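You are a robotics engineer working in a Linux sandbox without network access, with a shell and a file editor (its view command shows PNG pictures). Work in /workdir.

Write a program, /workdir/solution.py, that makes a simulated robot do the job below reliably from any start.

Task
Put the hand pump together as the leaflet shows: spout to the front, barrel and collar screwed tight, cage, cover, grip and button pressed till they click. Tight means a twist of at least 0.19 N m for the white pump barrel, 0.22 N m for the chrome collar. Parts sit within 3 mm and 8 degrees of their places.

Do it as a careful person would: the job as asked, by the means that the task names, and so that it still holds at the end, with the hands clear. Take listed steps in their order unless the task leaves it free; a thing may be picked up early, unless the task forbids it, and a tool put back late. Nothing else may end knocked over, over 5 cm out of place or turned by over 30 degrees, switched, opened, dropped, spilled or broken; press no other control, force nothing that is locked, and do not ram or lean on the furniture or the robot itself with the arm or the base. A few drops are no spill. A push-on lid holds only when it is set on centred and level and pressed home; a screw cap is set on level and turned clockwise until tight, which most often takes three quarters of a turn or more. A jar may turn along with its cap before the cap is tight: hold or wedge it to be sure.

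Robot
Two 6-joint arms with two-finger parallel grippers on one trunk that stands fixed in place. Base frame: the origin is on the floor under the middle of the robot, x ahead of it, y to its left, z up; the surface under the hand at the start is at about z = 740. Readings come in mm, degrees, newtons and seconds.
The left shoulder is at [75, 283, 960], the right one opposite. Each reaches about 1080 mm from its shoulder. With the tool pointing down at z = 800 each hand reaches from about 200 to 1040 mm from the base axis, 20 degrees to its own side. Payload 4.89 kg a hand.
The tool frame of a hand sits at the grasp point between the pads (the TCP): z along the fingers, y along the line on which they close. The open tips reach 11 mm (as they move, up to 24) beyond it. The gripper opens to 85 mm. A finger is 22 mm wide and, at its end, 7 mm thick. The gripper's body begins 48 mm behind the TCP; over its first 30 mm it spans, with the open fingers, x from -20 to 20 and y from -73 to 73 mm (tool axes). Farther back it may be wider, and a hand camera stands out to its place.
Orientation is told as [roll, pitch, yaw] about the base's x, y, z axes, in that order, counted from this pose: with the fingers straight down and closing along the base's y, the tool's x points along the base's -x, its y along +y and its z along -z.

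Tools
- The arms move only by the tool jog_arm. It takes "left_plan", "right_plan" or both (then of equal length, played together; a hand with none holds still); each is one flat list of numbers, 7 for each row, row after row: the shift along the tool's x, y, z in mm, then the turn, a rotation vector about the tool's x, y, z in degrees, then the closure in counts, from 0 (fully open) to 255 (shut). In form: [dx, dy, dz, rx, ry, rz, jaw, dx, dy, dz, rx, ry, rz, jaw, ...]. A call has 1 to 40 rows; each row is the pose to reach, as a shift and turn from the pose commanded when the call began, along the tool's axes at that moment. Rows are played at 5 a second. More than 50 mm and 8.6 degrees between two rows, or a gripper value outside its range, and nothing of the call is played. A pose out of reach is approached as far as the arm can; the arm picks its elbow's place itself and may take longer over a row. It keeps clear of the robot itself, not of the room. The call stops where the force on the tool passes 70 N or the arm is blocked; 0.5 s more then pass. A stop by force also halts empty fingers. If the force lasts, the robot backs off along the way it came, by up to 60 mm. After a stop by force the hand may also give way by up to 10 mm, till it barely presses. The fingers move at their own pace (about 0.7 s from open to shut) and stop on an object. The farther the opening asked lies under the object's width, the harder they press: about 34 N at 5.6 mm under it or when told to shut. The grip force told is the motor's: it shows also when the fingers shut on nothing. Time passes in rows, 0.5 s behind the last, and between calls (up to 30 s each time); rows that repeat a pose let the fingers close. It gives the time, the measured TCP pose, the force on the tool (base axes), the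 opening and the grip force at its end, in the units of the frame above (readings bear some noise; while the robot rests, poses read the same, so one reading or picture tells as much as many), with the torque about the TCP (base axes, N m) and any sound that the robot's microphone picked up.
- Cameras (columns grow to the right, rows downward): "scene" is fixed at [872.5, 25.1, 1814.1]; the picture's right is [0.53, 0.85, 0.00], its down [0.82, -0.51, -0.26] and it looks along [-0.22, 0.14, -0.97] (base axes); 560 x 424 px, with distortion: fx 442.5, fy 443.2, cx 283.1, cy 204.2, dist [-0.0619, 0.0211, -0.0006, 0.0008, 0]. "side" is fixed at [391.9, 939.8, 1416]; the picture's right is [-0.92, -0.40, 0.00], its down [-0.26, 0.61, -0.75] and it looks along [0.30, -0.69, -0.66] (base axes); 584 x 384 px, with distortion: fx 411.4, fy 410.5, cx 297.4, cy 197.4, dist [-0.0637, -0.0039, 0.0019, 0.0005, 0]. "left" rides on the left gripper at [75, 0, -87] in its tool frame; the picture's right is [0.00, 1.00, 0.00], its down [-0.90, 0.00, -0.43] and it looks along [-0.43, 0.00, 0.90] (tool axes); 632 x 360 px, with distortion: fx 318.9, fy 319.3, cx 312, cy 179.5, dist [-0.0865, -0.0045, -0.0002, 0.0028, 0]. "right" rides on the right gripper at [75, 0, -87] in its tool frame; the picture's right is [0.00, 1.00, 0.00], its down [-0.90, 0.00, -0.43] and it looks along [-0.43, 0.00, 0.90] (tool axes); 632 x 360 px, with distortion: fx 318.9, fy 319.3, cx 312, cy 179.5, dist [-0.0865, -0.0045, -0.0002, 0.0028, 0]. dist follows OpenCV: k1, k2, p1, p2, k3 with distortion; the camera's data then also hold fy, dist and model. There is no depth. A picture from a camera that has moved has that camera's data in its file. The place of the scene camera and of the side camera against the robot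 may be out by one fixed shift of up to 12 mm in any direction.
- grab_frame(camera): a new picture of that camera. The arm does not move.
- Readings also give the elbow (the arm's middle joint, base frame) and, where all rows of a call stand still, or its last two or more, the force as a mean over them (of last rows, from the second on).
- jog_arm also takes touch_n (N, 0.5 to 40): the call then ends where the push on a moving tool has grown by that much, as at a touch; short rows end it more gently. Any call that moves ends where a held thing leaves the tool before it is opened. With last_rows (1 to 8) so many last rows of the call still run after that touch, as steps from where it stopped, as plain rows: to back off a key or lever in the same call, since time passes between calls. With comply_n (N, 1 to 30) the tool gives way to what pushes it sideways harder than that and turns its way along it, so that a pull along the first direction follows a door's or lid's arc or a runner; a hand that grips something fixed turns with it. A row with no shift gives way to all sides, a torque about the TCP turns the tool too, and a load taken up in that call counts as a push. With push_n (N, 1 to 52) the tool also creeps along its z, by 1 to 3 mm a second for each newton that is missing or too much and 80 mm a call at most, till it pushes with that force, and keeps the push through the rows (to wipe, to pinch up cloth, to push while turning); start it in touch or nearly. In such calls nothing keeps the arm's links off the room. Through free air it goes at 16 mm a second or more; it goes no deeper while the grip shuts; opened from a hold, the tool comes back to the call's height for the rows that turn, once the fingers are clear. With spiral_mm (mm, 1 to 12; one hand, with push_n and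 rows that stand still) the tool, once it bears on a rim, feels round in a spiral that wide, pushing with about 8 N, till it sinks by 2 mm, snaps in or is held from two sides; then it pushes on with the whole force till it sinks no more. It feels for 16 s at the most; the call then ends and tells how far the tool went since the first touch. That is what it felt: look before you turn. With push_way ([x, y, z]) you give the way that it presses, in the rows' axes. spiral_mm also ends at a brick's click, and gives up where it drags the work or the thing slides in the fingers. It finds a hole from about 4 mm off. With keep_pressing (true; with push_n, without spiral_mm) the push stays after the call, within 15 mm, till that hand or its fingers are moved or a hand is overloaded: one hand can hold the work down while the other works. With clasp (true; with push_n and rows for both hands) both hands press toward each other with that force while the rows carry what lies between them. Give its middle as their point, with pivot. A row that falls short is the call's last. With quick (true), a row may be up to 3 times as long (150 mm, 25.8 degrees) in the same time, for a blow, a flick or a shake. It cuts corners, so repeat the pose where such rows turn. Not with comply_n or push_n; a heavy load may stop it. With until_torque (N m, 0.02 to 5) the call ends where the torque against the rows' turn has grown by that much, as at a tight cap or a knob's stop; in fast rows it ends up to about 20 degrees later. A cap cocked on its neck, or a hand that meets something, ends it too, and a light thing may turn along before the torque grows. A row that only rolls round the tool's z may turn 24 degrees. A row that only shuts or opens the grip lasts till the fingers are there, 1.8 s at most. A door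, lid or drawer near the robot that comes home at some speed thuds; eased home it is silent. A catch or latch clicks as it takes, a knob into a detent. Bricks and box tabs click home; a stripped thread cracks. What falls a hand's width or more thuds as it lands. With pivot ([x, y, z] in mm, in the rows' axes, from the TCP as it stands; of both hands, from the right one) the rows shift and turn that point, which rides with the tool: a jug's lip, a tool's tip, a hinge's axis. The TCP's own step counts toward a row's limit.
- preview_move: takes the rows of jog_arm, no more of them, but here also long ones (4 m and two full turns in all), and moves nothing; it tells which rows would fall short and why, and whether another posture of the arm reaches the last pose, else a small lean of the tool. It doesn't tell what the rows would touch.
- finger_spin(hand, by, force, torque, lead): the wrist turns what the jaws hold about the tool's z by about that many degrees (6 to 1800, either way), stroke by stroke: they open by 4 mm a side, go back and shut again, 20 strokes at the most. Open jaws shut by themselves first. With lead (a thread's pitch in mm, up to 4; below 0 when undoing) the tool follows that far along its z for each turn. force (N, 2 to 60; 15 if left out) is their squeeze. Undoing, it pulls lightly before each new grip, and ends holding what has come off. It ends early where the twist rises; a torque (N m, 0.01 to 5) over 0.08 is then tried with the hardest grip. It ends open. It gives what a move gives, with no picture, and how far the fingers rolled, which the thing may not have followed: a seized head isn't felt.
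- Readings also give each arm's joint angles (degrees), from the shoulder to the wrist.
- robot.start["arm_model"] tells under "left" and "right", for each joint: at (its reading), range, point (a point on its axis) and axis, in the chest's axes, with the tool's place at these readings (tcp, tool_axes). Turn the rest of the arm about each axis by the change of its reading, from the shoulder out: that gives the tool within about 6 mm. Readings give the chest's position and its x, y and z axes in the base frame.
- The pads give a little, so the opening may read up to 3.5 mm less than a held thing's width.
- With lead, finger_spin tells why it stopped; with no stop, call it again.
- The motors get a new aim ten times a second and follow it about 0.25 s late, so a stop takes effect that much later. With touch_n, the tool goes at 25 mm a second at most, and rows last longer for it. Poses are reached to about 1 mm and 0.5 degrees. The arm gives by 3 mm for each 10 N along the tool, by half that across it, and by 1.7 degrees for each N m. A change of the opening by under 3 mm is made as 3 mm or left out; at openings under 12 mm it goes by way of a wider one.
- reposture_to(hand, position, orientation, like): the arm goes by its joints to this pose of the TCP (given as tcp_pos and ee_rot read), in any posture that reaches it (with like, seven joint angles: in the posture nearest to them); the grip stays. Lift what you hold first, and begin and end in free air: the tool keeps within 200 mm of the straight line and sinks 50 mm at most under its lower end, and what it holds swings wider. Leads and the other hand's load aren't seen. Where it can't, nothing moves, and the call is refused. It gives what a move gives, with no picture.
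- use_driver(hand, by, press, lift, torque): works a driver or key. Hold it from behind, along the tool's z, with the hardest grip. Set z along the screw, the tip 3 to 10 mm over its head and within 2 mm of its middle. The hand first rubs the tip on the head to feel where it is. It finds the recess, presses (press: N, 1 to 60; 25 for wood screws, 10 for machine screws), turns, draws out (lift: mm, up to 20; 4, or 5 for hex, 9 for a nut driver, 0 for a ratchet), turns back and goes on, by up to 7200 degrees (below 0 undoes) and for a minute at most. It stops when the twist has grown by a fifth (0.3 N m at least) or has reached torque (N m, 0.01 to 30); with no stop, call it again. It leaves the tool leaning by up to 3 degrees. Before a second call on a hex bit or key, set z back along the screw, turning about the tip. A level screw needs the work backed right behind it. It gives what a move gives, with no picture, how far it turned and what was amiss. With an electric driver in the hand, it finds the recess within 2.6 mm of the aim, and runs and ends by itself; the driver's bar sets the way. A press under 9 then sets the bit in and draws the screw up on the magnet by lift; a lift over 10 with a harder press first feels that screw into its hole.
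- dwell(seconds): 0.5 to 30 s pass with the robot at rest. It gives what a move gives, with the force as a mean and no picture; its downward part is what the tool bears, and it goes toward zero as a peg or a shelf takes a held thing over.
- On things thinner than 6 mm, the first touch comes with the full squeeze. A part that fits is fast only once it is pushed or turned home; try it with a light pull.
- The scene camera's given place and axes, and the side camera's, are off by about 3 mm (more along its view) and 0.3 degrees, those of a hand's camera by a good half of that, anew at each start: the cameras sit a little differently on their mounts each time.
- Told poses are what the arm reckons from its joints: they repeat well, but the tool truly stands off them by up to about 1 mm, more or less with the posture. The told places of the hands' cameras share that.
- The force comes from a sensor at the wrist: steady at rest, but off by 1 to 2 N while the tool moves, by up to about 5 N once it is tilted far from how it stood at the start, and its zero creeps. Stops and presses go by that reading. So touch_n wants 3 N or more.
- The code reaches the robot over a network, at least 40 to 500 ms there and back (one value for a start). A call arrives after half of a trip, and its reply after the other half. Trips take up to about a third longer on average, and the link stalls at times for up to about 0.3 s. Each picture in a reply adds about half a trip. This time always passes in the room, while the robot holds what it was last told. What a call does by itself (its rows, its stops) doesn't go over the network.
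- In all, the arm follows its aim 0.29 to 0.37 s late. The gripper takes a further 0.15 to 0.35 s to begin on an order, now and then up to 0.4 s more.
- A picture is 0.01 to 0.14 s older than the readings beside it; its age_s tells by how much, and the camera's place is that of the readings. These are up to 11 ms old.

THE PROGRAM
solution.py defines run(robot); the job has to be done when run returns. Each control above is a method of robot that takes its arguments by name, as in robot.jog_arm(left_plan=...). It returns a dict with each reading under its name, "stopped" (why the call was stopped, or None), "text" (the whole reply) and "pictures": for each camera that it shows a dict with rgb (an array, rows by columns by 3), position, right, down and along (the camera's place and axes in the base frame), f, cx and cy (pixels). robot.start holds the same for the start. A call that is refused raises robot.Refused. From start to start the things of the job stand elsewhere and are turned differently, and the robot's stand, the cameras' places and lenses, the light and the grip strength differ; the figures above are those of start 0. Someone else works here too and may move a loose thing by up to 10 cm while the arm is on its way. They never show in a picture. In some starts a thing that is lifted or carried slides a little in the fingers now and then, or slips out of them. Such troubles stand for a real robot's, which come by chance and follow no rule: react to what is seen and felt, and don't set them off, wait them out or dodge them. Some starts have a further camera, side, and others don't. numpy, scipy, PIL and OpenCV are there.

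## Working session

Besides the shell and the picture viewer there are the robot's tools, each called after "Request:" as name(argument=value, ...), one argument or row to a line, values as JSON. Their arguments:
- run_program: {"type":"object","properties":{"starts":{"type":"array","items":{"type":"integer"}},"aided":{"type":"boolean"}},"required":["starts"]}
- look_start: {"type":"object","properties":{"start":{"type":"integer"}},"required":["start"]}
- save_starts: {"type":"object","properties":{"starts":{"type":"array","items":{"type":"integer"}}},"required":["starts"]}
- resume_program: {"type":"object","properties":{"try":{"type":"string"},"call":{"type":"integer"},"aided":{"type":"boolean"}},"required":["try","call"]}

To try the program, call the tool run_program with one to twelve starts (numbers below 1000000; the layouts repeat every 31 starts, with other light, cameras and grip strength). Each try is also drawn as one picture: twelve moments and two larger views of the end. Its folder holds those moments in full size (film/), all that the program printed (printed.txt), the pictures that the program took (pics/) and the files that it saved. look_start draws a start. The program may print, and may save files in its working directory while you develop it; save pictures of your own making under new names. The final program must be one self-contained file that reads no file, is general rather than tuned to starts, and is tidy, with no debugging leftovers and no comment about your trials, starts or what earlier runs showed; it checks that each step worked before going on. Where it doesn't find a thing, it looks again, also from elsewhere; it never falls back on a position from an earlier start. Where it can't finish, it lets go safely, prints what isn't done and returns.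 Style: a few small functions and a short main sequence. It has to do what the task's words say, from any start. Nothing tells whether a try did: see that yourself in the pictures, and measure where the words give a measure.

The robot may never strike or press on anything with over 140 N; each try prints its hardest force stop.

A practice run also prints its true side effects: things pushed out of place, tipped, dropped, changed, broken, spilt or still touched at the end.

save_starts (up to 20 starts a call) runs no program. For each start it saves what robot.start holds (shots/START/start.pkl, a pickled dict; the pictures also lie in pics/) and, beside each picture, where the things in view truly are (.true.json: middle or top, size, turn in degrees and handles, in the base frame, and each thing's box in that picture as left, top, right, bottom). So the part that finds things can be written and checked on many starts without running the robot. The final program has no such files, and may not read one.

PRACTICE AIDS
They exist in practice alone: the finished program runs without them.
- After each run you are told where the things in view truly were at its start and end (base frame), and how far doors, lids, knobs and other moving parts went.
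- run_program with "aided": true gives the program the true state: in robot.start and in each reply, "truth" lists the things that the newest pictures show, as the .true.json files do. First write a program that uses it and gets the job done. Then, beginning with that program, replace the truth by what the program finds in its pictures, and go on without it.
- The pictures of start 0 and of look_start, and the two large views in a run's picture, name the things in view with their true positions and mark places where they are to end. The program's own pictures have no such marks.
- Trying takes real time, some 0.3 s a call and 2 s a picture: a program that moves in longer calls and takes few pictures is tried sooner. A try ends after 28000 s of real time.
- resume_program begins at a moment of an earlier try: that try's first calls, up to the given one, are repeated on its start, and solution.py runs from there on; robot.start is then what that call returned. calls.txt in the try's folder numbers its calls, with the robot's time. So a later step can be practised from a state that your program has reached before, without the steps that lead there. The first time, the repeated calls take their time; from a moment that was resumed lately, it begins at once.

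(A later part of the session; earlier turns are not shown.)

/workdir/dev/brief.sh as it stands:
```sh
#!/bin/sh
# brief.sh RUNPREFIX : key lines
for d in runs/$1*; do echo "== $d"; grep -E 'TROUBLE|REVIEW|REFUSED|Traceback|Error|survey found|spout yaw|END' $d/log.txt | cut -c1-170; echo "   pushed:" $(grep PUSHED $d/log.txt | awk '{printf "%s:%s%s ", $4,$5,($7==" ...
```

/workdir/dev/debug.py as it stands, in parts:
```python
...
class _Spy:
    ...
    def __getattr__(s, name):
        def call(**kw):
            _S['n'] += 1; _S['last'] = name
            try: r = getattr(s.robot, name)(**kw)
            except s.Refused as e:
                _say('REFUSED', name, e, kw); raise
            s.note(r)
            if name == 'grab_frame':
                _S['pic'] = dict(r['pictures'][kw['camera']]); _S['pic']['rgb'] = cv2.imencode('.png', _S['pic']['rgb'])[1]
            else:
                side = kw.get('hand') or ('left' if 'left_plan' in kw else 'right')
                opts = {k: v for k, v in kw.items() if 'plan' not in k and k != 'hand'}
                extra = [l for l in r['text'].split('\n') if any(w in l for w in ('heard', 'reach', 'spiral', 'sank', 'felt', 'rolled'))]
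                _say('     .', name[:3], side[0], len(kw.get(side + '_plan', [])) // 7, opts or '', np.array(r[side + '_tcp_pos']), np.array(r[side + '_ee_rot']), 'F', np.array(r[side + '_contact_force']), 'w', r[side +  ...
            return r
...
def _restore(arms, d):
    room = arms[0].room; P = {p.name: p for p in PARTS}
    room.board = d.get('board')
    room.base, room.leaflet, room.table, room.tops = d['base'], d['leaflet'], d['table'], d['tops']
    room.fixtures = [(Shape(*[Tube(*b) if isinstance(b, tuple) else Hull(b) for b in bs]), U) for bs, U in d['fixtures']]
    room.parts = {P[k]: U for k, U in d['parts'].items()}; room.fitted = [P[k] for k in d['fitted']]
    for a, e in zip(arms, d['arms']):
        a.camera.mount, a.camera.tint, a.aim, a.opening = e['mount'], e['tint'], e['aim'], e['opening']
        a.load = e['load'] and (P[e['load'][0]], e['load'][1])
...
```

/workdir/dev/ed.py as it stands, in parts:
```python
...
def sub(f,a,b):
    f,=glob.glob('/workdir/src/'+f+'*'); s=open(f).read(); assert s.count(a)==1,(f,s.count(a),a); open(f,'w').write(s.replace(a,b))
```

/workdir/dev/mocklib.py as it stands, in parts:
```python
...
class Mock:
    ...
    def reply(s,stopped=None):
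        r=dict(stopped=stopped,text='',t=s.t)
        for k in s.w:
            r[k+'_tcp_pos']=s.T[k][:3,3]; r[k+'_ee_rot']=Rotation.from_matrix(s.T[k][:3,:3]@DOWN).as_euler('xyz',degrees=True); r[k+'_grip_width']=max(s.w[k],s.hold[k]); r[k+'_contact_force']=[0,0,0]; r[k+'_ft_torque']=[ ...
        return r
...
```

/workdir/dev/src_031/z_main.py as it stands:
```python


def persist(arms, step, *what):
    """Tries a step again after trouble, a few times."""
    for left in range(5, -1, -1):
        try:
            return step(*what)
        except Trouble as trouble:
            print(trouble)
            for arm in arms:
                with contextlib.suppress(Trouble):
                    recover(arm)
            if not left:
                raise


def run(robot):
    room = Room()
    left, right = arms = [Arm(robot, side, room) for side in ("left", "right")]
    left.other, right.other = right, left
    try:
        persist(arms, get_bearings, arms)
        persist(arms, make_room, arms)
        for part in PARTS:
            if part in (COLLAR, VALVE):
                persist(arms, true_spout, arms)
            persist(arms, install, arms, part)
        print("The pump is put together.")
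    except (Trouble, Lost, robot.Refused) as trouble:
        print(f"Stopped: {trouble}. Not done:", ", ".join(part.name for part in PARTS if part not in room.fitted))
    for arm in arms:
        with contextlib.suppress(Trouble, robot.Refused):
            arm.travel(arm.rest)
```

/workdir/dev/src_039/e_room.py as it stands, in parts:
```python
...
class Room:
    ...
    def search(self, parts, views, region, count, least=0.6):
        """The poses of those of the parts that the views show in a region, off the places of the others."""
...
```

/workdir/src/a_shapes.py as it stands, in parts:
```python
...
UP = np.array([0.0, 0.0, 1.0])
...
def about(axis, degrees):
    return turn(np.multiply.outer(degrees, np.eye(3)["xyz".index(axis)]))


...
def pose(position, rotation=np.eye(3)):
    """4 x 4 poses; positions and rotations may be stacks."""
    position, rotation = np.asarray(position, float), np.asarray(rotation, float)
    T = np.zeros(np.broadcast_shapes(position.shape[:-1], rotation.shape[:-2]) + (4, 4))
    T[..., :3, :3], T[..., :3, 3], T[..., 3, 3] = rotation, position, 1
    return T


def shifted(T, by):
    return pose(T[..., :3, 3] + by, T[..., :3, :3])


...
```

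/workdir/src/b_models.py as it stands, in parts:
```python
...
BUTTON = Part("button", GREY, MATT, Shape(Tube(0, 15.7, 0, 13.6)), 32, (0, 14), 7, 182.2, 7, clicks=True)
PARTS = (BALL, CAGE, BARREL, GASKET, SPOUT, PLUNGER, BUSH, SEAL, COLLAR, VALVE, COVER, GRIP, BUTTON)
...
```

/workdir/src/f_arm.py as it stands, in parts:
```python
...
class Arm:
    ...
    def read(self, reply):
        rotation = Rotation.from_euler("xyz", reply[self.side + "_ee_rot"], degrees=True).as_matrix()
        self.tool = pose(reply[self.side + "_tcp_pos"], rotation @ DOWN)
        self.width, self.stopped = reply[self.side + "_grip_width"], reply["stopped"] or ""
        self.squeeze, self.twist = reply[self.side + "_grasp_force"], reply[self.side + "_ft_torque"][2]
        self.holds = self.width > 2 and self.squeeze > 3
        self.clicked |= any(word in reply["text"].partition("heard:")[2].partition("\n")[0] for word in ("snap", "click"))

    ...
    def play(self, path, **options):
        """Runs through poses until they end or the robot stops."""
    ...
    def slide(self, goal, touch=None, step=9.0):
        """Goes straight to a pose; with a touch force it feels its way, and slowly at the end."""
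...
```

```bash
cd /workdir; python3 - <<'E'
import re,glob,collections
C=collections.Counter()
for d in sorted(glob.glob('runs/03[2-8]_*')+glob.glob('runs/04[03]_*')):
    L=open(d+'/log.txt').read().split('\n')
    for i,l in enumerate(L):
        m=re.search(r'PUSHED (cage|cover|grip|button) (\S+)',l)
        if m:
            j=i
            while j>0 and 'seated' not in L[j] and 'INSTALL' not in L[j]: j-=1
            fs=re.findall(r"push_n': (\d+)",'\n'.join(L[j:i]))
            zs=[re.search(r"(\S+)\] \[[^\]]*\] F \[.*?(\S+)\] w",x) for x in L[i-2:i]]
            rise=float(zs[1][1])-float(zs[0][1])
            C[m[1],tuple(fs)]+=1
            if rise<18: print(d[5:],m[1],fs,'rise %.1f'%rise,'F before',zs[0][2])
print(sorted(C.items()))
E
sed -n '/INSTALL button/,$p' runs/032_start6/log.txt | tail -14 | sed 's/stopped in row.*asked; the commanded pose now li*//' | cut -c1-150
```

```text
[603 1552s]      . jog l 1  [844.6 180.  954.8] [ 0.2 -0.2  0.2] F [ 0.  -1.9  1. ] w 40.3 0.0 
[604 1554s]      . jog l 3  [844.7 179.9 994.8] [ 0.2 -0.2  0.2] F [-0.1 -1.7  1. ] w 40.3 0.0 
[605 1555s]      . jog l 3  [843.6 180.2 984.5] [ 0.2 -0.2  0.2] F [-0.1 -1.4  0.9] w 0.0 32.1 
[606 1556s]      . jog l 2  [843.5 179.9 971.6] [-0.2  0.4  0.2] F [ 0.  -1.8  1.2] w 0.0 32.1 
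[607 1558s]      . jog l 6 {'touch_n': 7} [844.8 179.7 962.6] [-0.2  0.1  0.2] F [-0.2 -1.2  2.5] w 0.0 37.8 
[608 1560s]      . jog l 3 {'touch_n': 7} [844.4 179.7 962.6] [-0.2  0.1  0.2] F [ 0.1 -1.   2.1] w 0.0 38.5 
[609 1562s]      . jog l 8 {'push_n': 22} [844.6 179.5 961. ] [-0.3 -0.4  0.2] F [-0.6 -0.6 22.7] w 0.0 38.1  heard: snap
[610 1563s]      . jog l 2  [844.5 179.6 961.3] [-0.2 -0.3 -0.3] F [ 0.8 -1.6 12.6] w 0.0 38.3 
[611 1565s]      . jog l 3 {'touch_n': 7} [844.6 179.8 961.5] [-0.2  0.1  0.1] F [ 0.  -1.1  3.4] w 0.0 37.8 
[612 1566s]      . jog l 2  [843.6 179.6 983.7] [-0.2  0.2  0.1] F [-0.2 -1.9 -0.2] w 0.0 32.1 
[612 1566s] PUSHED button 1.3 clicked True
[613 1570s]      . jog l 13  [ 520.3  539.  1062. ] [ 0.   0.4 -0.2] F [-0.2 -2.2  0.7] w 0.0 32.5 
[614 1571s]      . jog r 3  [ 519.8 -539.9 1060. ] [-0.2  0.2  0.2] F [ 0.9 -0.2 -0.2] w 33.1 0.1 
[614 1571s] END cpu 138Traceback (most recent call last):
  File "<stdin>", line 12, in <module>
TypeError: 'NoneType' object is not subscriptable
```

```bash
cd /workdir; python3 - <<'E'
import re,glob,collections
C=collections.Counter()
for d in sorted(glob.glob('runs/03[2-8]_*')+glob.glob('runs/04[03]_*')):
    L=open(d+'/log.txt').read().split('\n')
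    for i,l in enumerate(L):
        m=re.search(r'PUSHED (cage|cover|grip|button) (\S+)',l)
        if m:
            j=i
            while j>0 and 'seated' not in L[j] and 'INSTALL' not in L[j]: j-=1
            fs=re.findall(r"push_n': (\d+)",'\n'.join(L[j:i]))
            zs=[re.search(r"(\S+) *\] \[[^\]]*\] F \[.*?(\S+) *\] w",x) for x in L[i-2:i]]
            rise=float(zs[1][1])-float(zs[0][1])
            C[m[1],tuple(fs)]+=1
            if rise<18: print(d[5:],m[1],fs,'rise %.1f'%rise,'F before',zs[0][2])
print(sorted(C.items()))
E
```

```text
032_start6 grip ['22', '36'] rise 3.6 F before 34.4
033_start22 grip ['22', '36'] rise 8.2 F before 29.8
033_start24 grip ['22'] rise 14.4 F before 18.8
033_start25 grip ['22', '36'] rise 7.3 F before 32.2
037_start107 cage ['22', '36'] rise 5.3 F before 33.5
[(('button', ('22',)), 28), (('button', ('22', '36')), 8), (('cage', ('22',)), 18), (('cage', ('22', '36')), 26), (('cover', ('22',)), 21), (('cover', ('22', '36')), 16), (('grip', ('22',)), 15), (('grip', ('22', '36')), 22)]
```

```bash
cd /workdir; cat > /tmp/e.py <<'E'
import sys; sys.path.insert(0,'/workdir/dev')
from ed import sub
sub('f_','''        self.clicked |= any(word in reply["text"].partition("heard:")[2].partition("\\n")[0] for word in ("snap", "click"))
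''','''        heard = reply["text"].partition("heard:")[2].partition("\\n")[0]
        self.clicked |= "snap" in heard or "click" in heard
        self.room.catches += heard.count("snap") + heard.count("click") - heard.count("pop")
''')
sub('e_','''        self.false_leads, self.failed_grasps = [], []
''','''        self.false_leads, self.failed_grasps = [], []
        self.catches = 0  # those heard to snap in, less those heard to pop out
''')
sub('e_','''    def drop(self, part):''','''    def latched(self, part):
        """Whether all the catches up to that of a part are in."""
        return self.catches >= sum(other.clicks for other in PARTS[:PARTS.index(part) + 1])

    def drop(self, part):''')
sub('h_','''(not arm.clicked if part.clicks else height > 1.5):
            arm.play(np.array([arm.aim] * 8), push_n=force)
            arm.slide(shifted(down, (height + 5) * UP))
''','''(not arm.room.latched(part) if part.clicks else height > 1.5):
            arm.play(np.array([arm.aim] * 8), push_n=force)
            arm.slide(shifted(arm.aim, (GIVE * force + 5) * UP))
''')
sub('h_','SEATED, TIGHT = 2.4, 0.28\n','''SEATED = 2.4  # mm by which a part that is home may be felt off its height
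TIGHT = 0.28  # N m that a screwed part must be felt to bear
GIVE = 0.6  # mm by which arm and fingers give for each newton of a push
''')
sub('h_','''    for _ in range(24):
        arm.play((arm.aim @ pose([0, 0, 0], about("z", 1.2)))[None])''','''    for _ in range(40):
        arm.play((arm.aim @ pose([0, 0, 0], about("z", 0.7)))[None])''')
sub('b_','straddle=26, twist=0.5)','straddle=26, twist=0.45)')
sub('b_','straddle=20, twist=0.4)','straddle=20, twist=0.32)')
sub('z_','''        print("The pump is put together.")''','''        print("The pump is put together." if room.latched(BUTTON) else "All parts are on, but a catch has come out again.")''')
E
python3 /tmp/e.py
python3 - <<'E'
f='/workdir/dev/debug.py'; s=open(f).read()
s=s.replace("room.fitted = [P[k] for k in d['fitted']]","room.fitted = [P[k] for k in d['fitted']]; room.catches = sum(p.clicks for p in room.fitted)")
s=s.replace("'w', r[side + '_grip_width'], r[side + '_grasp_force'],","'w', r[side + '_grip_width'], r[side + '_grasp_force'], 'tz', r[side + '_ft_torque'][2],")
open(f,'w').write(s)
E
python3 dev/build.py debug; cat src/z_main.py | tail -22
```

```text
1816 lines

def run(robot):
    room = Room()
    left, right = arms = [Arm(robot, side, room) for side in ("left", "right")]
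    left.other, right.other = right, left
    try:
        persist(arms, get_bearings, arms)
        persist(arms, make_room, arms)
        for part in PARTS:
            if part is VALVE:
                persist(arms, sight_spout, arms)
            persist(arms, install, arms, part)
            if part is COLLAR:
                persist(arms, true_spout, arms)
            if part.twist:
                persist(arms, tighten, left, part)
        print("The pump is put together." if room.latched(BUTTON) else "All parts are on, but a catch has come out again.")
    except (Trouble, Lost) as trouble:
        print(f"Stopped: {trouble}. Not done:", ", ".join(part.name for part in PARTS if part not in room.fitted))
    for arm in arms:
        with contextlib.suppress(Trouble):
            arm.travel(arm.rest)
```

Request:
run_program(
  starts=[6,5,25,107,24,23,10,14],
  aided=true,
)

```text
start 6: the program ran to its end; ended at 1729 s after 690 calls; force stops 0; side effects: none; picture: runs/044_start6/film.png
truly, at the start (base frame, mm): blue valve ball middle [721.0, 316.0, 748.0], turned 54.0 degrees; black gasket middle [716.0, 73.0, 748.0], turned -13.0 degrees; chrome spout middle [726.0, 515.0, 758.0], turned -97.0 degrees; green outlet valve middle [944.0, 141.0, 749.0], turned -155.0 degrees; orange plunger middle [1028.0, -132.0, 789.0], turned 165.0 degrees; grey guide bush middle [741.0, 159.0, 748.0], turned 157.0 degrees; red rod seal middle [861.0, -118.0, 750.0], turned -40.0 degrees; yellow ball cage middle [723.0, -61.0, 759.0], turned -92.0 degrees; white pump barrel middle [817.0, 291.0, 767.0], turned 10.0 degrees; chrome valve cover middle [775.0, -160.0, 759.0], turned -165.0 degrees; chrome collar middle [860.0, 9.0, 765.0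], turned -92.0 degrees; black ribbed grip middle [702.0, 429.0, 750.0], turned -116.0 degrees; grey grip button middle [862.0, -71.0, 763.0], turned -92.0 degrees
truly, at the end (base frame, mm): blue valve ball middle [844.0, 180.0, 809.0], turned 45.0 degrees; black gasket middle [845.0, 181.0, 837.0], turned 58.0 degrees; chrome spout middle [809.0, 180.0, 857.0], turned -89.0 degrees; green outlet valve middle [787.0, 180.0, 876.0], turned -179.0 degrees; grey guide bush middle [845.0, 180.0, 881.0], turned 159.0 degrees; red rod seal middle [845.0, 180.0, 892.0], turned -71.0 degrees; yellow ball cage middle [844.0, 180.0, 811.0], turned -65.0 degrees; white pump barrel middle [844.0, 180.0, 835.0], turned 27.0 degrees; chrome valve cover middle [788.0, 180.0, 879.0], turned -140.0 degrees; chrome collar middle [844.0, 180.0, 884.0], turned -85.0 degrees; black ribbed grip middle [845.0, 180.0, 918.0], turned -131.0 degrees; grey grip button middle [845.0, 180.0, 929.0], turned -78.0 degrees; red outlet valve middle [729.0, 745.0, 758.0], turned -90.0 degrees; white hose elbow middle [789.0, 699.0, 769.0], turned -90.0 degrees
The barrel is tight at 0.48 N m.
the fingers did not get the seal
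the fingers did not get the seal
the fingers did not get the seal
the fingers did not get the seal
the fingers did not get the seal
The collar is tight at 0.35 N m.
The pump is put together.

start 5: the program ran to its end; ended at 1369 s after 524 calls; force stops 0; side effects: none; picture: runs/044_start5/film.png
truly, at the start (base frame, mm): blue valve ball middle [617.0, -69.0, 756.0], turned -112.0 degrees; black gasket middle [842.0, 170.0, 742.0], turned -69.0 degrees; chrome spout middle [653.0, 566.0, 758.0], turned 99.0 degrees; green outlet valve middle [939.0, -1.0, 749.0], turned 104.0 degrees; orange plunger middle [562.0, -111.0, 789.0], turned 49.0 degrees; grey guide bush middle [637.0, 257.0, 748.0], turned -172.0 degrees; red rod seal middle [900.0, -154.0, 742.0], turned 127.0 degrees; yellow ball cage middle [639.0, -5.0, 759.0], turned -90.0 degrees; white pump barrel middle [723.0, 383.0, 767.0], turned 107.0 degrees; chrome valve cover middle [722.0, -46.0, 759.0], turned 18.0 degrees; chrome collar middle [783.0, 86.0, 765.0], turned -50.0 degrees; black ribbed grip middle [620.0, 418.0, 750.0], turned -129.0 degrees; grey grip button middle [779.0, -10.0, 763.0], turned -90.0 degrees; small draining board middle [744.0, -5.0, 750.0], turned -90.0 degrees
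truly, at the end (base frame, mm): black gasket middle [744.0, 230.0, 837.0], turned -102.0 degrees; chrome spout middle [709.0, 229.0, 857.0], turned -90.0 degrees; orange plunger middle [745.0, 230.0, 871.0], turned 82.0 degrees; grey guide bush middle [744.0, 230.0, 881.0], turned -162.0 degrees; red rod seal middle [744.0, 230.0, 892.0], turned 173.0 degrees; yellow ball cage middle [744.0, 230.0, 811.0], turned -60.0 degrees; white pump barrel middle [744.0, 230.0, 835.0], turned 168.0 degrees; chrome valve cover middle [688.0, 229.0, 879.0], turned 50.0 degrees; chrome collar middle [744.0, 230.0, 884.0], turned -49.0 degrees; black ribbed grip middle [745.0, 230.0, 918.0], turned -143.0 degrees; grey grip button middle [745.0, 230.0, 929.0], turned -72.0 degrees; white hose elbow middle [689.0, 749.0, 769.0], turned -90.0 degrees; hand pump leaflet middle [884.0, 492.0, 873.0], turned -88.0 degrees; green pressure sensor middle [754.0, 760.0, 762.0], turned -90.0 degrees; brass thumb nut middle [689.0, 825.0, 755.0], turned -90.0 degrees
The barrel is tight at 0.62 N m.
the seal slipped out of the fingers
The collar is tight at 0.42 N m.
The pump is put together.

start 25: the program ran to its end; ended at 1475 s after 612 calls; force stops 0; side effects: none; picture: runs/044_start25/film.png
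truly, at the start (base frame, mm): blue valve ball middle [837.0, -255.0, 756.0], turned 44.0 degrees; black gasket middle [879.0, -143.0, 750.0], turned -8.0 degrees; chrome spout middle [695.0, 364.0, 758.0], turned -63.0 degrees; green outlet valve middle [756.0, -257.0, 757.0], turned -69.0 degrees; orange plunger middle [931.0, 37.0, 789.0], turned -161.0 degrees; grey guide bush middle [937.0, -256.0, 748.0], turned -138.0 degrees; red rod seal middle [850.0, -174.0, 750.0], turned 127.0 degrees; yellow ball cage middle [634.0, -154.0, 759.0], turned -89.0 degrees; white pump barrel middle [721.0, 203.0, 767.0], turned -41.0 degrees; chrome valve cover middle [705.0, -233.0, 759.0], turned -89.0 degrees; chrome collar middle [767.0, -76.0, 765.0], turned -89.0 degrees; black ribbed grip middle [602.0, 180.0, 750.0], turned -31.0 degrees; grey grip button middle [774.0, -156.0, 763.0], turned -89.0 degrees; small draining board middle [739.0, -152.0, 750.0], turned -89.0 degrees; hand pump leaflet middle [890.0, 325.0, 873.0], turned -89.0 degrees
truly, at the end (base frame, mm): blue valve ball middle [744.0, 80.0, 809.0], turned 14.0 degrees; black gasket middle [743.0, 80.0, 837.0], turned -3.0 degrees; chrome spout middle [709.0, 80.0, 857.0], turned -89.0 degrees; green outlet valve middle [689.0, 80.0, 876.0], turned -44.0 degrees; orange plunger middle [745.0, 80.0, 871.0], turned -156.0 degrees; grey guide bush middle [744.0, 80.0, 881.0], turned -83.0 degrees; red rod seal middle [745.0, 80.0, 892.0], turned 165.0 degrees; yellow ball cage middle [744.0, 80.0, 811.0], turned -59.0 degrees; white pump barrel middle [744.0, 80.0, 835.0], turned 80.0 degrees; chrome valve cover middle [688.0, 80.0, 879.0], turned -68.0 degrees; chrome collar middle [744.0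, 80.0, 884.0], turned -82.0 degrees; black ribbed grip middle [745.0, 80.0, 918.0], turned -16.0 degrees; grey grip button middle [745.0, 80.0, 929.0], turned -67.0 degrees; red outlet valve middle [629.0, 645.0, 758.0], turned -90.0 degrees; white hose elbow middle [689.0, 599.0, 769.0], turned -90.0 degrees; blue inlet valve middle [629.0, 700.0, 758.0], turned -90.0 degrees
The barrel is tight at 0.51 N m.
The collar is tight at 0.39 N m.
The pump is put together.

start 107: the program ran to its end; ended at 1601 s after 580 calls; force stops 0; side effects: none; picture: runs/044_start107/film.png
truly, at the start (base frame, mm): blue valve ball middle [713.0, 216.0, 748.0], turned 96.0 degrees; black gasket middle [868.0, -74.0, 750.0], turned 15.0 degrees; chrome spout middle [790.0, 589.0, 758.0], turned 85.0 degrees; green outlet valve middle [673.0, 131.0, 749.0], turned 54.0 degrees; orange plunger middle [1046.0, 129.0, 789.0], turned -133.0 degrees; grey guide bush middle [934.0, 20.0, 756.0], turned 16.0 degrees; red rod seal middle [1007.0, 262.0, 742.0], turned -40.0 degrees; yellow ball cage middle [739.0, 45.0, 759.0], turned -90.0 degrees; white pump barrel middle [813.0, 481.0, 767.0], turned -146.0 degrees; chrome valve cover middle [801.0, -93.0, 755.0], turned 94.0 degrees; chrome collar middle [874.0, 120.0, 765.0], turned -90.0 degrees; black ribbed grip middle [713.0, 450.0, 750.0], turned -105.0 degrees; grey grip button middle [879.0, 40.0, 763.0], turned -90.0 degrees; small draining board middle [844.0, 45.0, 750.0], turned -90.0 degrees
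truly, at the end (base frame, mm): blue valve ball middle [844.0, 280.0, 809.0], turned 96.0 degrees; black gasket middle [845.0, 280.0, 837.0], turned 44.0 degrees; chrome spout middle [810.0, 280.0, 857.0], turned -90.0 degrees; green outlet valve middle [789.0, 280.0, 876.0], turned 74.0 degrees; orange plunger middle [845.0, 280.0, 871.0], turned -129.0 degrees; grey guide bush middle [844.0, 280.0, 881.0], turned 36.0 degrees; yellow ball cage middle [844.0, 280.0, 811.0], turned -73.0 degrees; white pump barrel middle [844.0, 280.0, 835.0], turned 83.0 degrees; chrome valve cover middle [788.0, 280.0, 879.0], turned 129.0 degrees; chrome collar middle [844.0, 280.0, 884.0], turned -86.0 degrees; black ribbed grip middle [845.0, 280.0, 918.0], turned -117.0 degrees; grey grip button middle [845.0, 280.0, 929.0], turned -72.0 degrees
the barrel slipped out of the fingers
The barrel is tight at 0.52 N m.
the seal slipped out of the fingers
The collar is tight at 0.53 N m.
The pump is put together.

start 24: the program ran to its end; ended at 1756 s after 649 calls; force stops 0; side effects: none; picture: runs/044_start24/film.png
truly, at the start (base frame, mm): blue valve ball middle [910.0, -158.0, 756.0], turned -153.0 degrees; black gasket middle [886.0, 124.0, 742.0], turned -103.0 degrees; chrome spout middle [700.0, 573.0, 758.0], turned 25.0 degrees; green outlet valve middle [975.0, -14.0, 749.0], turned 80.0 degrees; orange plunger middle [999.0, -163.0, 789.0], turned 64.0 degrees; grey guide bush middle [700.0, 112.0, 748.0], turned -175.0 degrees; red rod seal middle [777.0, 256.0, 742.0], turned -75.0 degrees; yellow ball cage middle [661.0, -61.0, 759.0], turned -92.0 degrees; white pump barrel middle [686.0, 224.0, 785.0], turned -121.0 degrees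; chrome valve cover middle [728.0, -121.0, 759.0], turned -30.0 degrees; chrome collar middle [799.0, 9.0, 765.0], turned -92.0 degrees; black ribbed grip middle [718.0, 452.0, 750.0], turned -122.0 degrees; grey grip button middle [788.0, -87.0, 761.0], turned 92.0 degrees; hand pump leaflet middle [938.0, 428.0, 873.0], turned -87.0 degrees; small draining board middle [766.0, -65.0, 750.0], turned -92.0 degrees
truly, at the end (base frame, mm): black gasket middle [795.0, 180.0, 837.0], turned -46.0 degrees; chrome spout middle [759.0, 179.0, 857.0], turned -90.0 degrees; orange plunger middle [794.0, 180.0, 871.0], turned 113.0 degrees; grey guide bush middle [794.0, 180.0, 881.0], turned -171.0 degrees; red rod seal middle [795.0, 180.0, 892.0], turned -3.0 degrees; yellow ball cage middle [794.0, 180.0, 811.0], turned -62.0 degrees; white pump barrel middle [794.0, 180.0, 835.0], turned -118.0 degrees; chrome valve cover middle [738.0, 179.0, 879.0], turned 5.0 degrees; chrome collar middle [794.0, 180.0, 884.0], turned -89.0 degrees; black ribbed grip middle [794.0, 180.0, 918.0], turned -139.0 degrees; grey grip button middle [794.0, 180.0, 929.0], turned 176.0 degrees; red outlet valve middle [679.0, 745.0, 758.0], turned -90.0 degrees; white hose elbow middle [739.0, 699.0, 769.0], turned -90.0 degrees; blue inlet valve middle [679.0, 800.0, 758.0], turned -90.0 degrees; brass thumb nut middle [739.0, 775.0, 755.0], turned -90.0 degrees; green pressure sensor middle [804.0, 710.0, 762.0], turned -90.0 degrees
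The barrel is tight at 0.50 N m.
The collar is tight at 0.50 N m.
the valve slipped out of the fingers
the valve slipped out of the fingers
the valve slipped out of the fingers
The pump is put together.

start 23: the program ran to its end; ended at 1257 s after 494 calls; force stops 0; side effects: none; picture: runs/044_start23/film.png
truly, at the start (base frame, mm): blue valve ball middle [604.0, 410.0, 748.0], turned 90.0 degrees; black gasket middle [935.0, -2.0, 742.0], turned 82.0 degrees; chrome spout middle [689.0, 607.0, 758.0], turned -94.0 degrees; green outlet valve middle [781.0, -44.0, 757.0], turned -126.0 degrees; orange plunger middle [856.0, 268.0, 789.0], turned 107.0 degrees; grey guide bush middle [942.0, 175.0, 748.0], turned -77.0 degrees; red rod seal middle [631.0, -84.0, 750.0], turned -95.0 degrees; yellow ball cage middle [613.0, 38.0, 759.0], turned -90.0 degrees; white pump barrel middle [717.0, 468.0, 785.0], turned -87.0 degrees; chrome valve cover middle [696.0, -65.0, 759.0], turned -133.0 degrees; chrome collar middle [748.0, 113.0, 765.0], turned -90.0 degrees; black ribbed grip middle [605.0, 489.0, 750.0], turned -75.0 degrees; grey grip button middle [731.0, 26.0, 761.0], turned 38.0 degrees; hand pump leaflet middle [889.0, 527.0, 873.0], turned -92.0 degrees; small draining board middle [718.0, 38.0, 750.0], turned -90.0 degrees
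truly, at the end (base frame, mm): blue valve ball middle [744.0, 280.0, 809.0], turned 75.0 degrees; black gasket middle [744.0, 280.0, 837.0], turned 93.0 degrees; chrome spout middle [710.0, 280.0, 857.0], turned -91.0 degrees; green outlet valve middle [688.0, 279.0, 876.0], turned -131.0 degrees; orange plunger middle [745.0, 280.0, 871.0], turned 118.0 degrees; grey guide bush middle [744.0, 280.0, 881.0], turned -62.0 degrees; red rod seal middle [745.0, 280.0, 892.0], turned -92.0 degrees; yellow ball cage middle [744.0, 280.0, 811.0], turned -73.0 degrees; white pump barrel middle [744.0, 280.0, 835.0], turned -110.0 degrees; chrome valve cover middle [688.0, 280.0, 879.0], turned -103.0 degrees; chrome collar middle [744.0, 280.0, 884.0], turned -94.0 degrees; black ribbed grip middle [745.0, 280.0, 918.0], turned -99.0 degrees; grey grip button middle [745.0, 280.0, 929.0], turned 32.0 degrees; white hose elbow middle [689.0, 799.0, 769.0], turned -90.0 degrees; hand pump leaflet middle [892.0, 531.0, 873.0], turned -91.0 degrees; red outlet valve middle [629.0, 845.0, 758.0], turned -90.0 degrees
The barrel is tight at 0.57 N m.
the seal slipped out of the fingers
the seal slipped out of the fingers
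The collar is tight at 0.66 N m.
The pump is put together.

start 10: the program ran to its end; ended at 1742 s after 594 calls; force stops 0; side effects: none; picture: runs/044_start10/film.png
truly, at the start (base frame, mm): blue valve ball middle [568.0, -115.0, 748.0], turned 170.0 degrees; black gasket middle [922.0, 22.0, 742.0], turned -88.0 degrees; chrome spout middle [642.0, 398.0, 758.0], turned -159.0 degrees; green outlet valve middle [609.0, 41.0, 749.0], turned 24.0 degrees; orange plunger middle [806.0, -193.0, 797.0], turned 36.0 degrees; grey guide bush middle [651.0, -300.0, 748.0], turned -152.0 degrees; red rod seal middle [689.0, 55.0, 742.0], turned -65.0 degrees; yellow ball cage middle [650.0, -138.0, 759.0], turned -89.0 degrees; white pump barrel middle [712.0, 263.0, 767.0], turned 125.0 degrees; chrome valve cover middle [725.0, -160.0, 759.0], turned 128.0 degrees; chrome collar middle [791.0, -41.0, 765.0], turned 172.0 degrees; black ribbed grip middle [618.0, 276.0, 750.0], turned -89.0 degrees; grey grip button middle [790.0, -140.0, 763.0], turned -89.0 degrees; small draining board middle [755.0, -136.0, 750.0], turned -89.0 degrees
truly, at the end (base frame, mm): blue valve ball middle [744.0, 80.0, 809.0], turned -159.0 degrees; black gasket middle [745.0, 81.0, 837.0], turned -134.0 degrees; chrome spout middle [710.0, 80.0, 857.0], turned -90.0 degrees; green outlet valve middle [689.0, 80.0, 876.0], turned 34.0 degrees; orange plunger middle [745.0, 80.0, 871.0], turned 56.0 degrees; grey guide bush middle [744.0, 80.0, 881.0], turned -124.0 degrees; red rod seal middle [744.0, 80.0, 892.0], turned -76.0 degrees; yellow ball cage middle [744.0, 80.0, 811.0], turned -52.0 degrees; white pump barrel middle [744.0, 80.0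, 835.0], turned 137.0 degrees; chrome valve cover middle [688.0, 80.0, 879.0], turned 163.0 degrees; chrome collar middle [744.0, 80.0, 884.0], turned -174.0 degrees; black ribbed grip middle [745.0, 80.0, 918.0], turned -86.0 degrees; grey grip button middle [745.0, 80.0, 929.0], turned -56.0 degrees; red outlet valve middle [629.0, 645.0, 758.0], turned -90.0 degrees; white hose elbow middle [689.0, 600.0, 769.0], turned -90.0 degrees; blue inlet valve middle [629.0, 700.0, 758.0], turned -90.0 degrees
the barrel slipped out of the fingers
The barrel is tight at 0.58 N m.
The collar is tight at 0.41 N m.
The pump is put together.

start 14: the program ran to its end; ended at 1344 s after 551 calls; force stops 0; side effects: none; picture: runs/044_start14/film.png
truly, at the start (base frame, mm): blue valve ball middle [713.0, 216.0, 748.0], turned 96.0 degrees; black gasket middle [868.0, -74.0, 750.0], turned 15.0 degrees; chrome spout middle [790.0, 589.0, 758.0], turned 85.0 degrees; green outlet valve middle [673.0, 131.0, 749.0], turned 54.0 degrees; orange plunger middle [1046.0, 129.0, 789.0], turned -133.0 degrees; grey guide bush middle [934.0, 20.0, 756.0], turned 16.0 degrees; red rod seal middle [1007.0, 262.0, 742.0], turned -40.0 degrees; yellow ball cage middle [739.0, 45.0, 759.0], turned -90.0 degrees; white pump barrel middle [813.0, 481.0, 767.0], turned -146.0 degrees; chrome valve cover middle [801.0, -93.0, 755.0], turned 94.0 degrees; chrome collar middle [874.0, 120.0, 765.0], turned -90.0 degrees; black ribbed grip middle [713.0, 450.0, 750.0], turned -105.0 degrees; grey grip button middle [879.0, 40.0, 763.0], turned -90.0 degrees
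truly, at the end (base frame, mm): blue valve ball middle [844.0, 280.0, 809.0], turned 99.0 degrees; black gasket middle [845.0, 281.0, 837.0], turned 18.0 degrees; chrome spout middle [810.0, 280.0, 857.0], turned -90.0 degrees; green outlet valve middle [789.0, 281.0, 876.0], turned 73.0 degrees; orange plunger middle [845.0, 280.0, 871.0], turned -136.0 degrees; grey guide bush middle [844.0, 280.0, 881.0], turned 25.0 degrees; yellow ball cage middle [844.0, 280.0, 811.0], turned -78.0 degrees; white pump barrel middle [844.0, 280.0, 835.0], turned 85.0 degrees; chrome valve cover middle [789.0, 281.0, 879.0], turned 138.0 degrees; chrome collar middle [844.0, 280.0, 884.0], turned -105.0 degrees; black ribbed grip middle [845.0, 280.0, 918.0], turned -114.0 degrees; grey grip button middle [845.0, 280.0, 929.0], turned -77.0 degrees
The barrel is tight at 0.58 N m.
The collar is tight at 0.77 N m.
The pump is put together.
```

```bash
cd /workdir; sh dev/brief.sh 044 | grep -v "survey found 13"; grep -h "seated seal" runs/044*/log.txt; grep -ho "heard:.*" runs/044*/log.txt | cut -c1-80 | sort | uniq -c
```

```text
== runs/044_start10
[173 457s] !! TROUBLE the barrel slipped out of the fingers ['seat', 'travel', 'play']
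[440 1333s] spout yaw -2.0 seat [689.6  81.1 839.1] -91.0
[453 1369s] spout yaw -0.3 seat [689.2  80.  839.2] -90.0
[470 1432s] spout yaw -0.6 seat [689.6  80.1 839. ] -90.0
[594 1742s] END cpu 134
   pushed: ball:0.1 cage:0.3c barrel:0.6 gasket:-0.1 spout:0.1 plunger:0.1 bush:-0.0 seal:-0.1 collar:0.7 valve:-0.0 cover:0.2c grip:0.2c button:0.1c
== runs/044_start107
[146 359s] !! TROUBLE the barrel slipped out of the fingers ['seat', 'travel', 'play']
[366 988s] !! TROUBLE the seal slipped out of the fingers ['pick', 'slide', 'play']
[422 1197s] spout yaw -3.4 seat [788.7 282.  839.4] -93.0
[435 1232s] spout yaw -0.6 seat [788.8 279.8 838.8] -90.0
[453 1297s] spout yaw -0.6 seat [789.1 279.9 839. ] -90.0
[580 1600s] END cpu 107
   pushed: ball:0.1 cage:0.6c barrel:0.9 gasket:0.3 spout:0.1 plunger:0.1 bush:-0.1 seal:0.3 collar:1.0 valve:-0.0 cover:0.1c grip:0.4c button:0.1c
== runs/044_start14
[375 955s] spout yaw -3.9 seat [788.8 282.3 838.7] -94.0
[388 987s] spout yaw -0.1 seat [788.7 279.9 838.6] -89.0
[406 1055s] spout yaw -1.5 seat [789.5 280.8 839.1] -90.0
[551 1344s] END cpu 95
   pushed: ball:0.8 cage:1.2c barrel:1.5 gasket:0.8 spout:1.0 plunger:0.9 bush:1.0 seal:0.7 collar:2.2 valve:0.6 cover:0.7c grip:0.9c button:0.9c
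== runs/044_start23
[270 677s] !! TROUBLE the seal slipped out of the fingers ['seat', 'travel', 'play']
[295 732s] !! TROUBLE the seal slipped out of the fingers ['pick', 'slide', 'play']
[351 928s] spout yaw -0.7 seat [689.2 279.7 839. ] -90.0
[370 988s] spout yaw -1.1 seat [689.2 280.  839.1] -91.0
[494 1257s] END cpu 79
   pushed: ball:-0.0 cage:0.4c barrel:0.8 gasket:0.2 spout:0.1 plunger:-0.0 bush:-0.0 seal:0.3 collar:0.7 valve:0.1 cover:0.1c grip:0.1c button:-0.1c
== runs/044_start24
[383 1053s] spout yaw -2.2 seat [739.5 180.4 838.7] -91.0
[395 1080s] spout yaw -1.0 seat [739.1 179.1 838.6] -90.0
[412 1132s] spout yaw -1.1 seat [739.2 179.3 838.9] -90.0
[426 1175s] !! TROUBLE the valve slipped out of the fingers ['set_down', 'travel', 'play']
[456 1259s] !! TROUBLE the valve slipped out of the fingers ['set_down', 'travel', 'play']
[485 1346s] !! TROUBLE the valve slipped out of the fingers ['set_down', 'travel', 'play']
[649 1756s] END cpu 147
   pushed: ball:-0.0 cage:0.3c barrel:0.9 gasket:0.0 spout:0.1 plunger:0.1 bush:0.2 seal:0.1 collar:0.6 valve:-0.2 cover:0.1c grip:-0.0c button:0.2c
== runs/044_start25
[415 1067s] spout yaw -1.8 seat [689.   80.3 838.6] -91.0
[427 1091s] spout yaw 0.1 seat [688.5  79.8 838.4] -89.0
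[451 1150s] spout yaw 0.2 seat [688.6  79.8 838.8] -89.0
[612 1475s] END cpu 121
   pushed: ball:-0.4 cage:-0.1c barrel:0.3 gasket:-0.4 spout:-0.7 plunger:-0.3 bush:-0.5 seal:-0.5 collar:0.3 valve:-0.8 cover:-0.5c grip:-0.5c button:-0.5c
== runs/044_start5
[311 814s] !! TROUBLE the seal slipped out of the fingers ['pick', 'slide', 'play']
[366 1006s] spout yaw -1.2 seat [688.9 230.  838.8] -91.0
[378 1031s] spout yaw -0.2 seat [688.9 229.1 838.9] -89.0
[399 1091s] spout yaw -0.1 seat [688.9 229.5 838.8] -90.0
[524 1369s] END cpu 96
   pushed: ball:0.1 cage:0.5c barrel:0.8 gasket:0.2 spout:0.4 plunger:-0.0 bush:0.3 seal:0.2 collar:0.9 valve:-0.0 cover:-0.2c grip:0.1c button:0.1c
== runs/044_start6
[354 896s] !! TROUBLE the fingers did not get the seal ['pick']
[369 934s] !! TROUBLE the fingers did not get the seal ['pick']
[406 1028s] !! TROUBLE the fingers did not get the seal ['pick']
[420 1059s] !! TROUBLE the fingers did not get the seal ['pick']
[435 1091s] !! TROUBLE the fingers did not get the seal ['pick']
[493 1288s] spout yaw -1.5 seat [788.9 180.2 838.8] -91.0
[505 1312s] spout yaw 0.2 seat [788.8 180.3 838.8] -89.0
[522 1364s] spout yaw -0.0 seat [789.1 180.6 838.7] -89.0
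[690 1729s] END cpu 129
   pushed: ball:0.3 cage:0.7c barrel:1.2 gasket:0.3 spout:0.5 plunger:-0.0 bush:0.5 seal:0.3 collar:1.0 valve:0.5 cover:0.4c grip:0.7c button:0.3c
[403 1170s] seated seal [ 0.1  0.1 -0.1]
[384 1034s] seated seal [ 0.1 -0.2 -0.2]
[336 811s] seated seal [ 0.  -0.3 -0.1]
[313 776s] seated seal [-0.2 -0.3  1. ]
[346 905s] seated seal [-1.2 -0.   0.3]
[378 924s] seated seal [ 0.3 -0.4  0. ]
[329 857s] seated seal [-0.2 -0.  -0.1]
[456 1139s] seated seal [ 0.1 -0.5  0. ]
     32 heard: snap
      2 heard: snap, pop
```

```bash
cd /workdir; awk '/INSTALL seal/,/seat seal/' runs/044_start6/log.txt | sed 's/stopped in row.*asked; the commanded pose now li*/STOP/' | grep -E -A6 "located|pick left|pick right" | grep -v "^--" | cut -c1-150 | head -90; grep -h -B3 -A3 "snap, pop" runs/044*/log.txt | cut -c1-150
```

```text
[349 882s] located seal at [ 861.  -117.5  750.5] tilt 0.0 err [0.  0.5 0.5] true tilt 0
[349 882s] pick left seal lean 15 tool tilt 15 [ 1.7 -1.  26.2]
[350 889s]      . jog l 20  [ 851.3 -111.9  822.1] [  0.1 -15.  -29.9] F [ 0.4 -0.1 -0.4] w 36.4 0.1 tz 0.02 
[352 891s]      . jog l 2  [ 856.8 -115.2  798.1] [  0.1 -15.  -29.9] F [ 0.3 -0.1  0.4] w 36.4 0.2 tz 0.04 
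[353 893s]      . jog l 6 {'touch_n': 4} [ 862.9 -118.1  773.4] [  0.1 -15.  -29.9] F [-0.6 -0.5  2.5] w 36.4 0.4 tz 0.04 
[354 896s]      . jog l 1  [ 862.6 -118.6  774.5] [  0.  -15.2 -29.9] F [-0.6 -0.6  6.1] w 15.1 44.6 tz 0.05 
[354 896s] !! TROUBLE the fingers did not get the seal ['pick']
[354 896s] recover left
[363 914s] located seal at [ 861.1 -117.8  750.5] tilt 0.0 err [0.1 0.2 0.5] true tilt 0
[363 914s] pick right seal lean 0 tool tilt 0 [ 0.   0.  24.9]
[364 924s]      . jog l 28  [ 520.5  540.3 1060.3] [-0.1 -0.1 -0.2] F [ 1.8 -1.1 -0.6] w 85.1 0.0 tz 0.02 
[365 928s]      . jog r 18  [ 860.8 -117.6  822.5] [-0.1 -0.1  3.1] F [ 1.2 -0.3  0.4] w 36.4 0.1 tz 0.01 
[367 929s]      . jog r 2  [ 860.9 -117.5  797.8] [-0.1 -0.1  3.1] F [ 0.6 -1.   0.2] w 36.4 0.1 tz 0.0 
[368 932s]      . jog r 6 {'touch_n': 4} [ 861.  -117.6  770.9] [-0.1 -0.1  3.1] F [ 0.9 -0.6 -0.2] w 36.4 0.1 tz 0.01 
[369 934s]      . jog r 1  [ 861.  -117.6  772.3] [0.  0.  3.1] F [ 0.6 -0.4  3.3] w 15.7 38.7 tz -0.01 
[369 934s] !! TROUBLE the fingers did not get the seal ['pick']
[379 959s] located seal at [ 861.  -118.1  750.5] tilt 0.0 err [ 0.  -0.1  0.5] true tilt 0
[379 959s] pick right seal lean 0 tool tilt 0 [ 0.   0.  24.9]
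[380 969s]      . jog l 28  [ 543.6  492.  1046.5] [ -0.4  -0.9 -15.4] F [ 0.4 -1.6  0.4] w 85.1 0.1 tz 0.01 
[381 970s]      . jog l 4  [ 520.   539.8 1059.9] [-0.2  0.   0. ] F [ 1.4 -0.8  0. ] w 85.1 0.0 tz 0.0 
[382 975s]      . jog r 18  [ 860.8 -118.4  822.4] [ 0.   0.  29.9] F [-0.2 -0.3  0.3] w 36.0 0.0 tz 0.01 
[384 976s]      . jog r 2  [ 861.  -118.4  797. ] [ 0.  0. 30.] F [-0.2 -0.6  0.3] w 36.0 0.1 tz 0.0 
[385 978s]      . jog r 6 {'touch_n': 4} [ 860.9 -118.5  770.7] [ 0.  0. 30.] F [ 0.1 -0.5  0.4] w 36.0 0.0 tz 0.0 
[386 981s]      . jog r 1  [ 860.8 -118.5  772.1] [-0.2 -0.1 29.9] F [ 1.5 -0.2  4.5] w 18.0 14.2 tz 0.0 
[401 1016s] located seal at [728.2 -43.8 750.5] tilt 0.0 err [0.2 0.2 0.5] true tilt 0
[401 1016s] pick left seal lean 0 tool tilt 0 [ 0.   0.  24.3]
[402 1023s]      . jog l 22  [728.4 -44.1 821.7] [ -0.1  -0.2 -31.7] F [ 0.9 -0.6 -0.5] w 35.6 0.1 tz 0.02 
[404 1024s]      . jog l 2  [728.  -43.8 797. ] [ -0.1   0.  -31.8] F [ 0.2 -0.8  0.6] w 35.6 0.1 tz 0.02 
[405 1027s]      . jog l 6 {'touch_n': 4} [728.  -43.8 771.2] [  0.    0.  -31.8] F [ 0.4 -1.2  2.2] w 35.6 0.1 tz 0.03 
[406 1028s]      . jog l 1  [728.  -44.2 772.5] [  0.    0.  -31.8] F [ 0.6 -0.4  5.5] w 17.6 16.4 tz 0.04 
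[406 1028s] !! TROUBLE the fingers did not get the seal ['pick']
[406 1028s] recover left
[415 1047s] located seal at [727.8 -44.3 750.5] tilt 0.0 err [-0.2  0.7  0.5] true tilt 0
[415 1047s] pick left seal lean 0 tool tilt 0 [ 0.   0.  24.3]
[416 1053s]      . jog l 21  [727.9 -44.4 822.6] [ 0.   0.2 -3. ] F [ 0.5 -1.2  0.6] w 36.0 0.1 tz 0.03 
[418 1055s]      . jog l 2  [728.1 -44.3 796.9] [ 0.   0.2 -3. ] F [ 1.2 -1.4  1.1] w 36.0 0.1 tz 0.03 
[419 1057s]      . jog l 6 {'touch_n': 4} [727.9 -44.4 771.3] [ 0.   0.1 -3. ] F [-0.1 -0.8  1.3] w 36.0 0.4 tz 0.04 STOP
[420 1059s]      . jog l 1  [727.8 -44.6 772.6] [ 0.  0. -3.] F [-0.3 -1.2  3.6] w 15.1 36.4 tz 0.03 
[420 1059s] !! TROUBLE the fingers did not get the seal ['pick']
[420 1059s] recover left
[429 1077s] located seal at [727.9 -44.5 750.5] tilt 0.0 err [-0.1  0.5  0.5] true tilt 0
[429 1077s] pick left seal lean 0 tool tilt 0 [ 0.   0.  24.3]
[430 1083s]      . jog l 22  [728.  -44.4 821.8] [ -0.1  -0.4 -45.2] F [ 0.8 -0.8 -0.1] w 36.0 0.0 tz 0.01 
[431 1085s]      . jog l 4  [728.  -44.5 821.9] [ -0.3  -0.1 -60. ] F [ 0.  -0.7 -0.7] w 36.0 0.0 tz 0.02 
[433 1086s]      . jog l 2  [727.9 -44.4 797.5] [ -0.3  -0.1 -59.9] F [ 0.5 -0.7  0.1] w 36.0 0.1 tz 0.03 
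[434 1089s]      . jog l 6 {'touch_n': 4} [727.4 -44.4 771.3] [ -0.2  -0.1 -59.9] F [-0.5 -0.6  2.7] w 36.0 0.3 tz 0.03 
[435 1091s]      . jog l 1  [727.4 -44.4 772.3] [  0.   0. -60.] F [ 0.4 -0.4  5.1] w 20.0 0.1 tz 0.03 
[435 1091s] !! TROUBLE the fingers did not get the seal ['pick']
[444 1110s] located seal at [727.  -44.9 750.5] tilt 0.0 err [0.  0.1 0.5] true tilt 0
[444 1110s] pick left seal lean 0 tool tilt 0 [ 0.   0.  24.3]
[445 1116s]      . jog l 22  [727.1 -45.  821.4] [  0.2   0.2 -10. ] F [ 0.2 -1.2  0.3] w 36.4 0.0 tz 0.02 
[446 1118s]      . jog l 6  [727.3 -44.9 822.5] [-0.1 -0.1 20.9] F [ 1.  -1.2  0. ] w 36.4 0.1 tz 0.03 
[448 1120s]      . jog l 2  [726.6 -45.  797. ] [-0.1 -0.1 20.9] F [ 0.1 -0.3  0.6] w 36.4 0.0 tz 0.03 
[449 1122s]      . jog l 6 {'touch_n': 4} [726.7 -45.2 771.3] [-0.1 -0.1 20.9] F [ 0.8 -1.7  2.7] w 36.4 0.0 tz 0.05 
[450 1124s]      . jog l 1  [727.  -45.2 772.4] [ 0.   0.  20.9] F [ 0.7 -1.2  5.8] w 18.4 26.4 tz -0.01 
[451 1127s]      . jog l 4  [726.4 -44.6 805.7] [-0.1 -0.1 20.9] F [ 0.  -1.6 -0.2] w 19.3 12.0 tz 0.02 
[641 1741s]      . jog l 3  [793.7 180.1 984.4] [0.2 0.  0. ] F [ 0.4 -0.1  0.3] w 0.0 28.5 tz 0.04 
[642 1742s]      . jog l 2  [794.3 180.1 972.2] [0.2 0.  0. ] F [ 0.6 -0.2  0.8] w 0.0 28.4 tz 0.02 
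[643 1744s]      . jog l 6 {'touch_n': 7} [794.4 179.9 961.4] [0.2 0.  0. ] F [-0.7 -0.1  2.5] w 0.0 24.7 tz 0.02 stopped in row 6 (left hand): the fo
[644 1747s]      . jog l 8 {'push_n': 22} [794.8 179.7 959.8] [ 0.2 -0.3 -0.1] F [-3.   0.7 22.3] w 0.0 24.8 tz 0.03  heard: snap, pop
[645 1748s]      . jog l 2  [794.1 179.7 966. ] [0.2 0.  0. ] F [-0.6  0.2 -0.4] w 0.0 28.0 tz 0.01  heard: snap
[646 1750s]      . jog l 5 {'touch_n': 7} [794.4 180.  960.4] [-0.3  0.1  0. ] F [-0.7  0.   0.4] w 0.0 27.9 tz 0.01 stopped in row 5 (left hand): the
[647 1751s]      . jog l 2  [794.5 179.8 984. ] [-0.3  0.1  0. ] F [-0.2 -0.5  0. ] w 0.0 28.2 tz 0.0 
--
[490 1298s]      . jog l 3  [743.8 230.1 970.3] [-0.2 -0.2  0.4] F [-1.2 -0.3  1.3] w 0.0 33.2 tz 0.04 
[491 1299s]      . jog l 2  [743.9 230.2 957.7] [ 0.2 -0.2  0.1] F [-1.  -0.2  0.9] w 0.0 33.1 tz 0.02 
[492 1301s]      . jog l 6 {'touch_n': 7} [744.3 230.1 947.3] [ 0.1 -0.1  0.1] F [-1.5  0.   2.9] w 0.0 36.3 tz 0.01 stopped in row 6 (left hand): the
[493 1304s]      . jog l 8 {'push_n': 22} [744.7 229.6 945.7] [ 0.1 -0.4  0.1] F [-4.1  0.2 23.4] w 0.0 35.9 tz 0.02  heard: snap, pop
[494 1305s]      . jog l 2  [743.8 229.9 953.1] [ 0.1 -0.2  0.1] F [-1.5  0.2  0.4] w 0.0 32.8 tz 0.01  heard: snap
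[495 1307s]      . jog l 5 {'touch_n': 7} [743.8 229.9 946.1] [ 0.1 -0.1  0.1] F [-1.1 -0.6  1.9] w 0.0 35.5 tz 0.02 stopped in row 5 (left hand): the
[496 1308s]      . jog l 2  [743.7 230.1 969.8] [ 0.1 -0.2  0.1] F [-1.2  0.7  0.3] w 0.0 33.2 tz 0.01 
```

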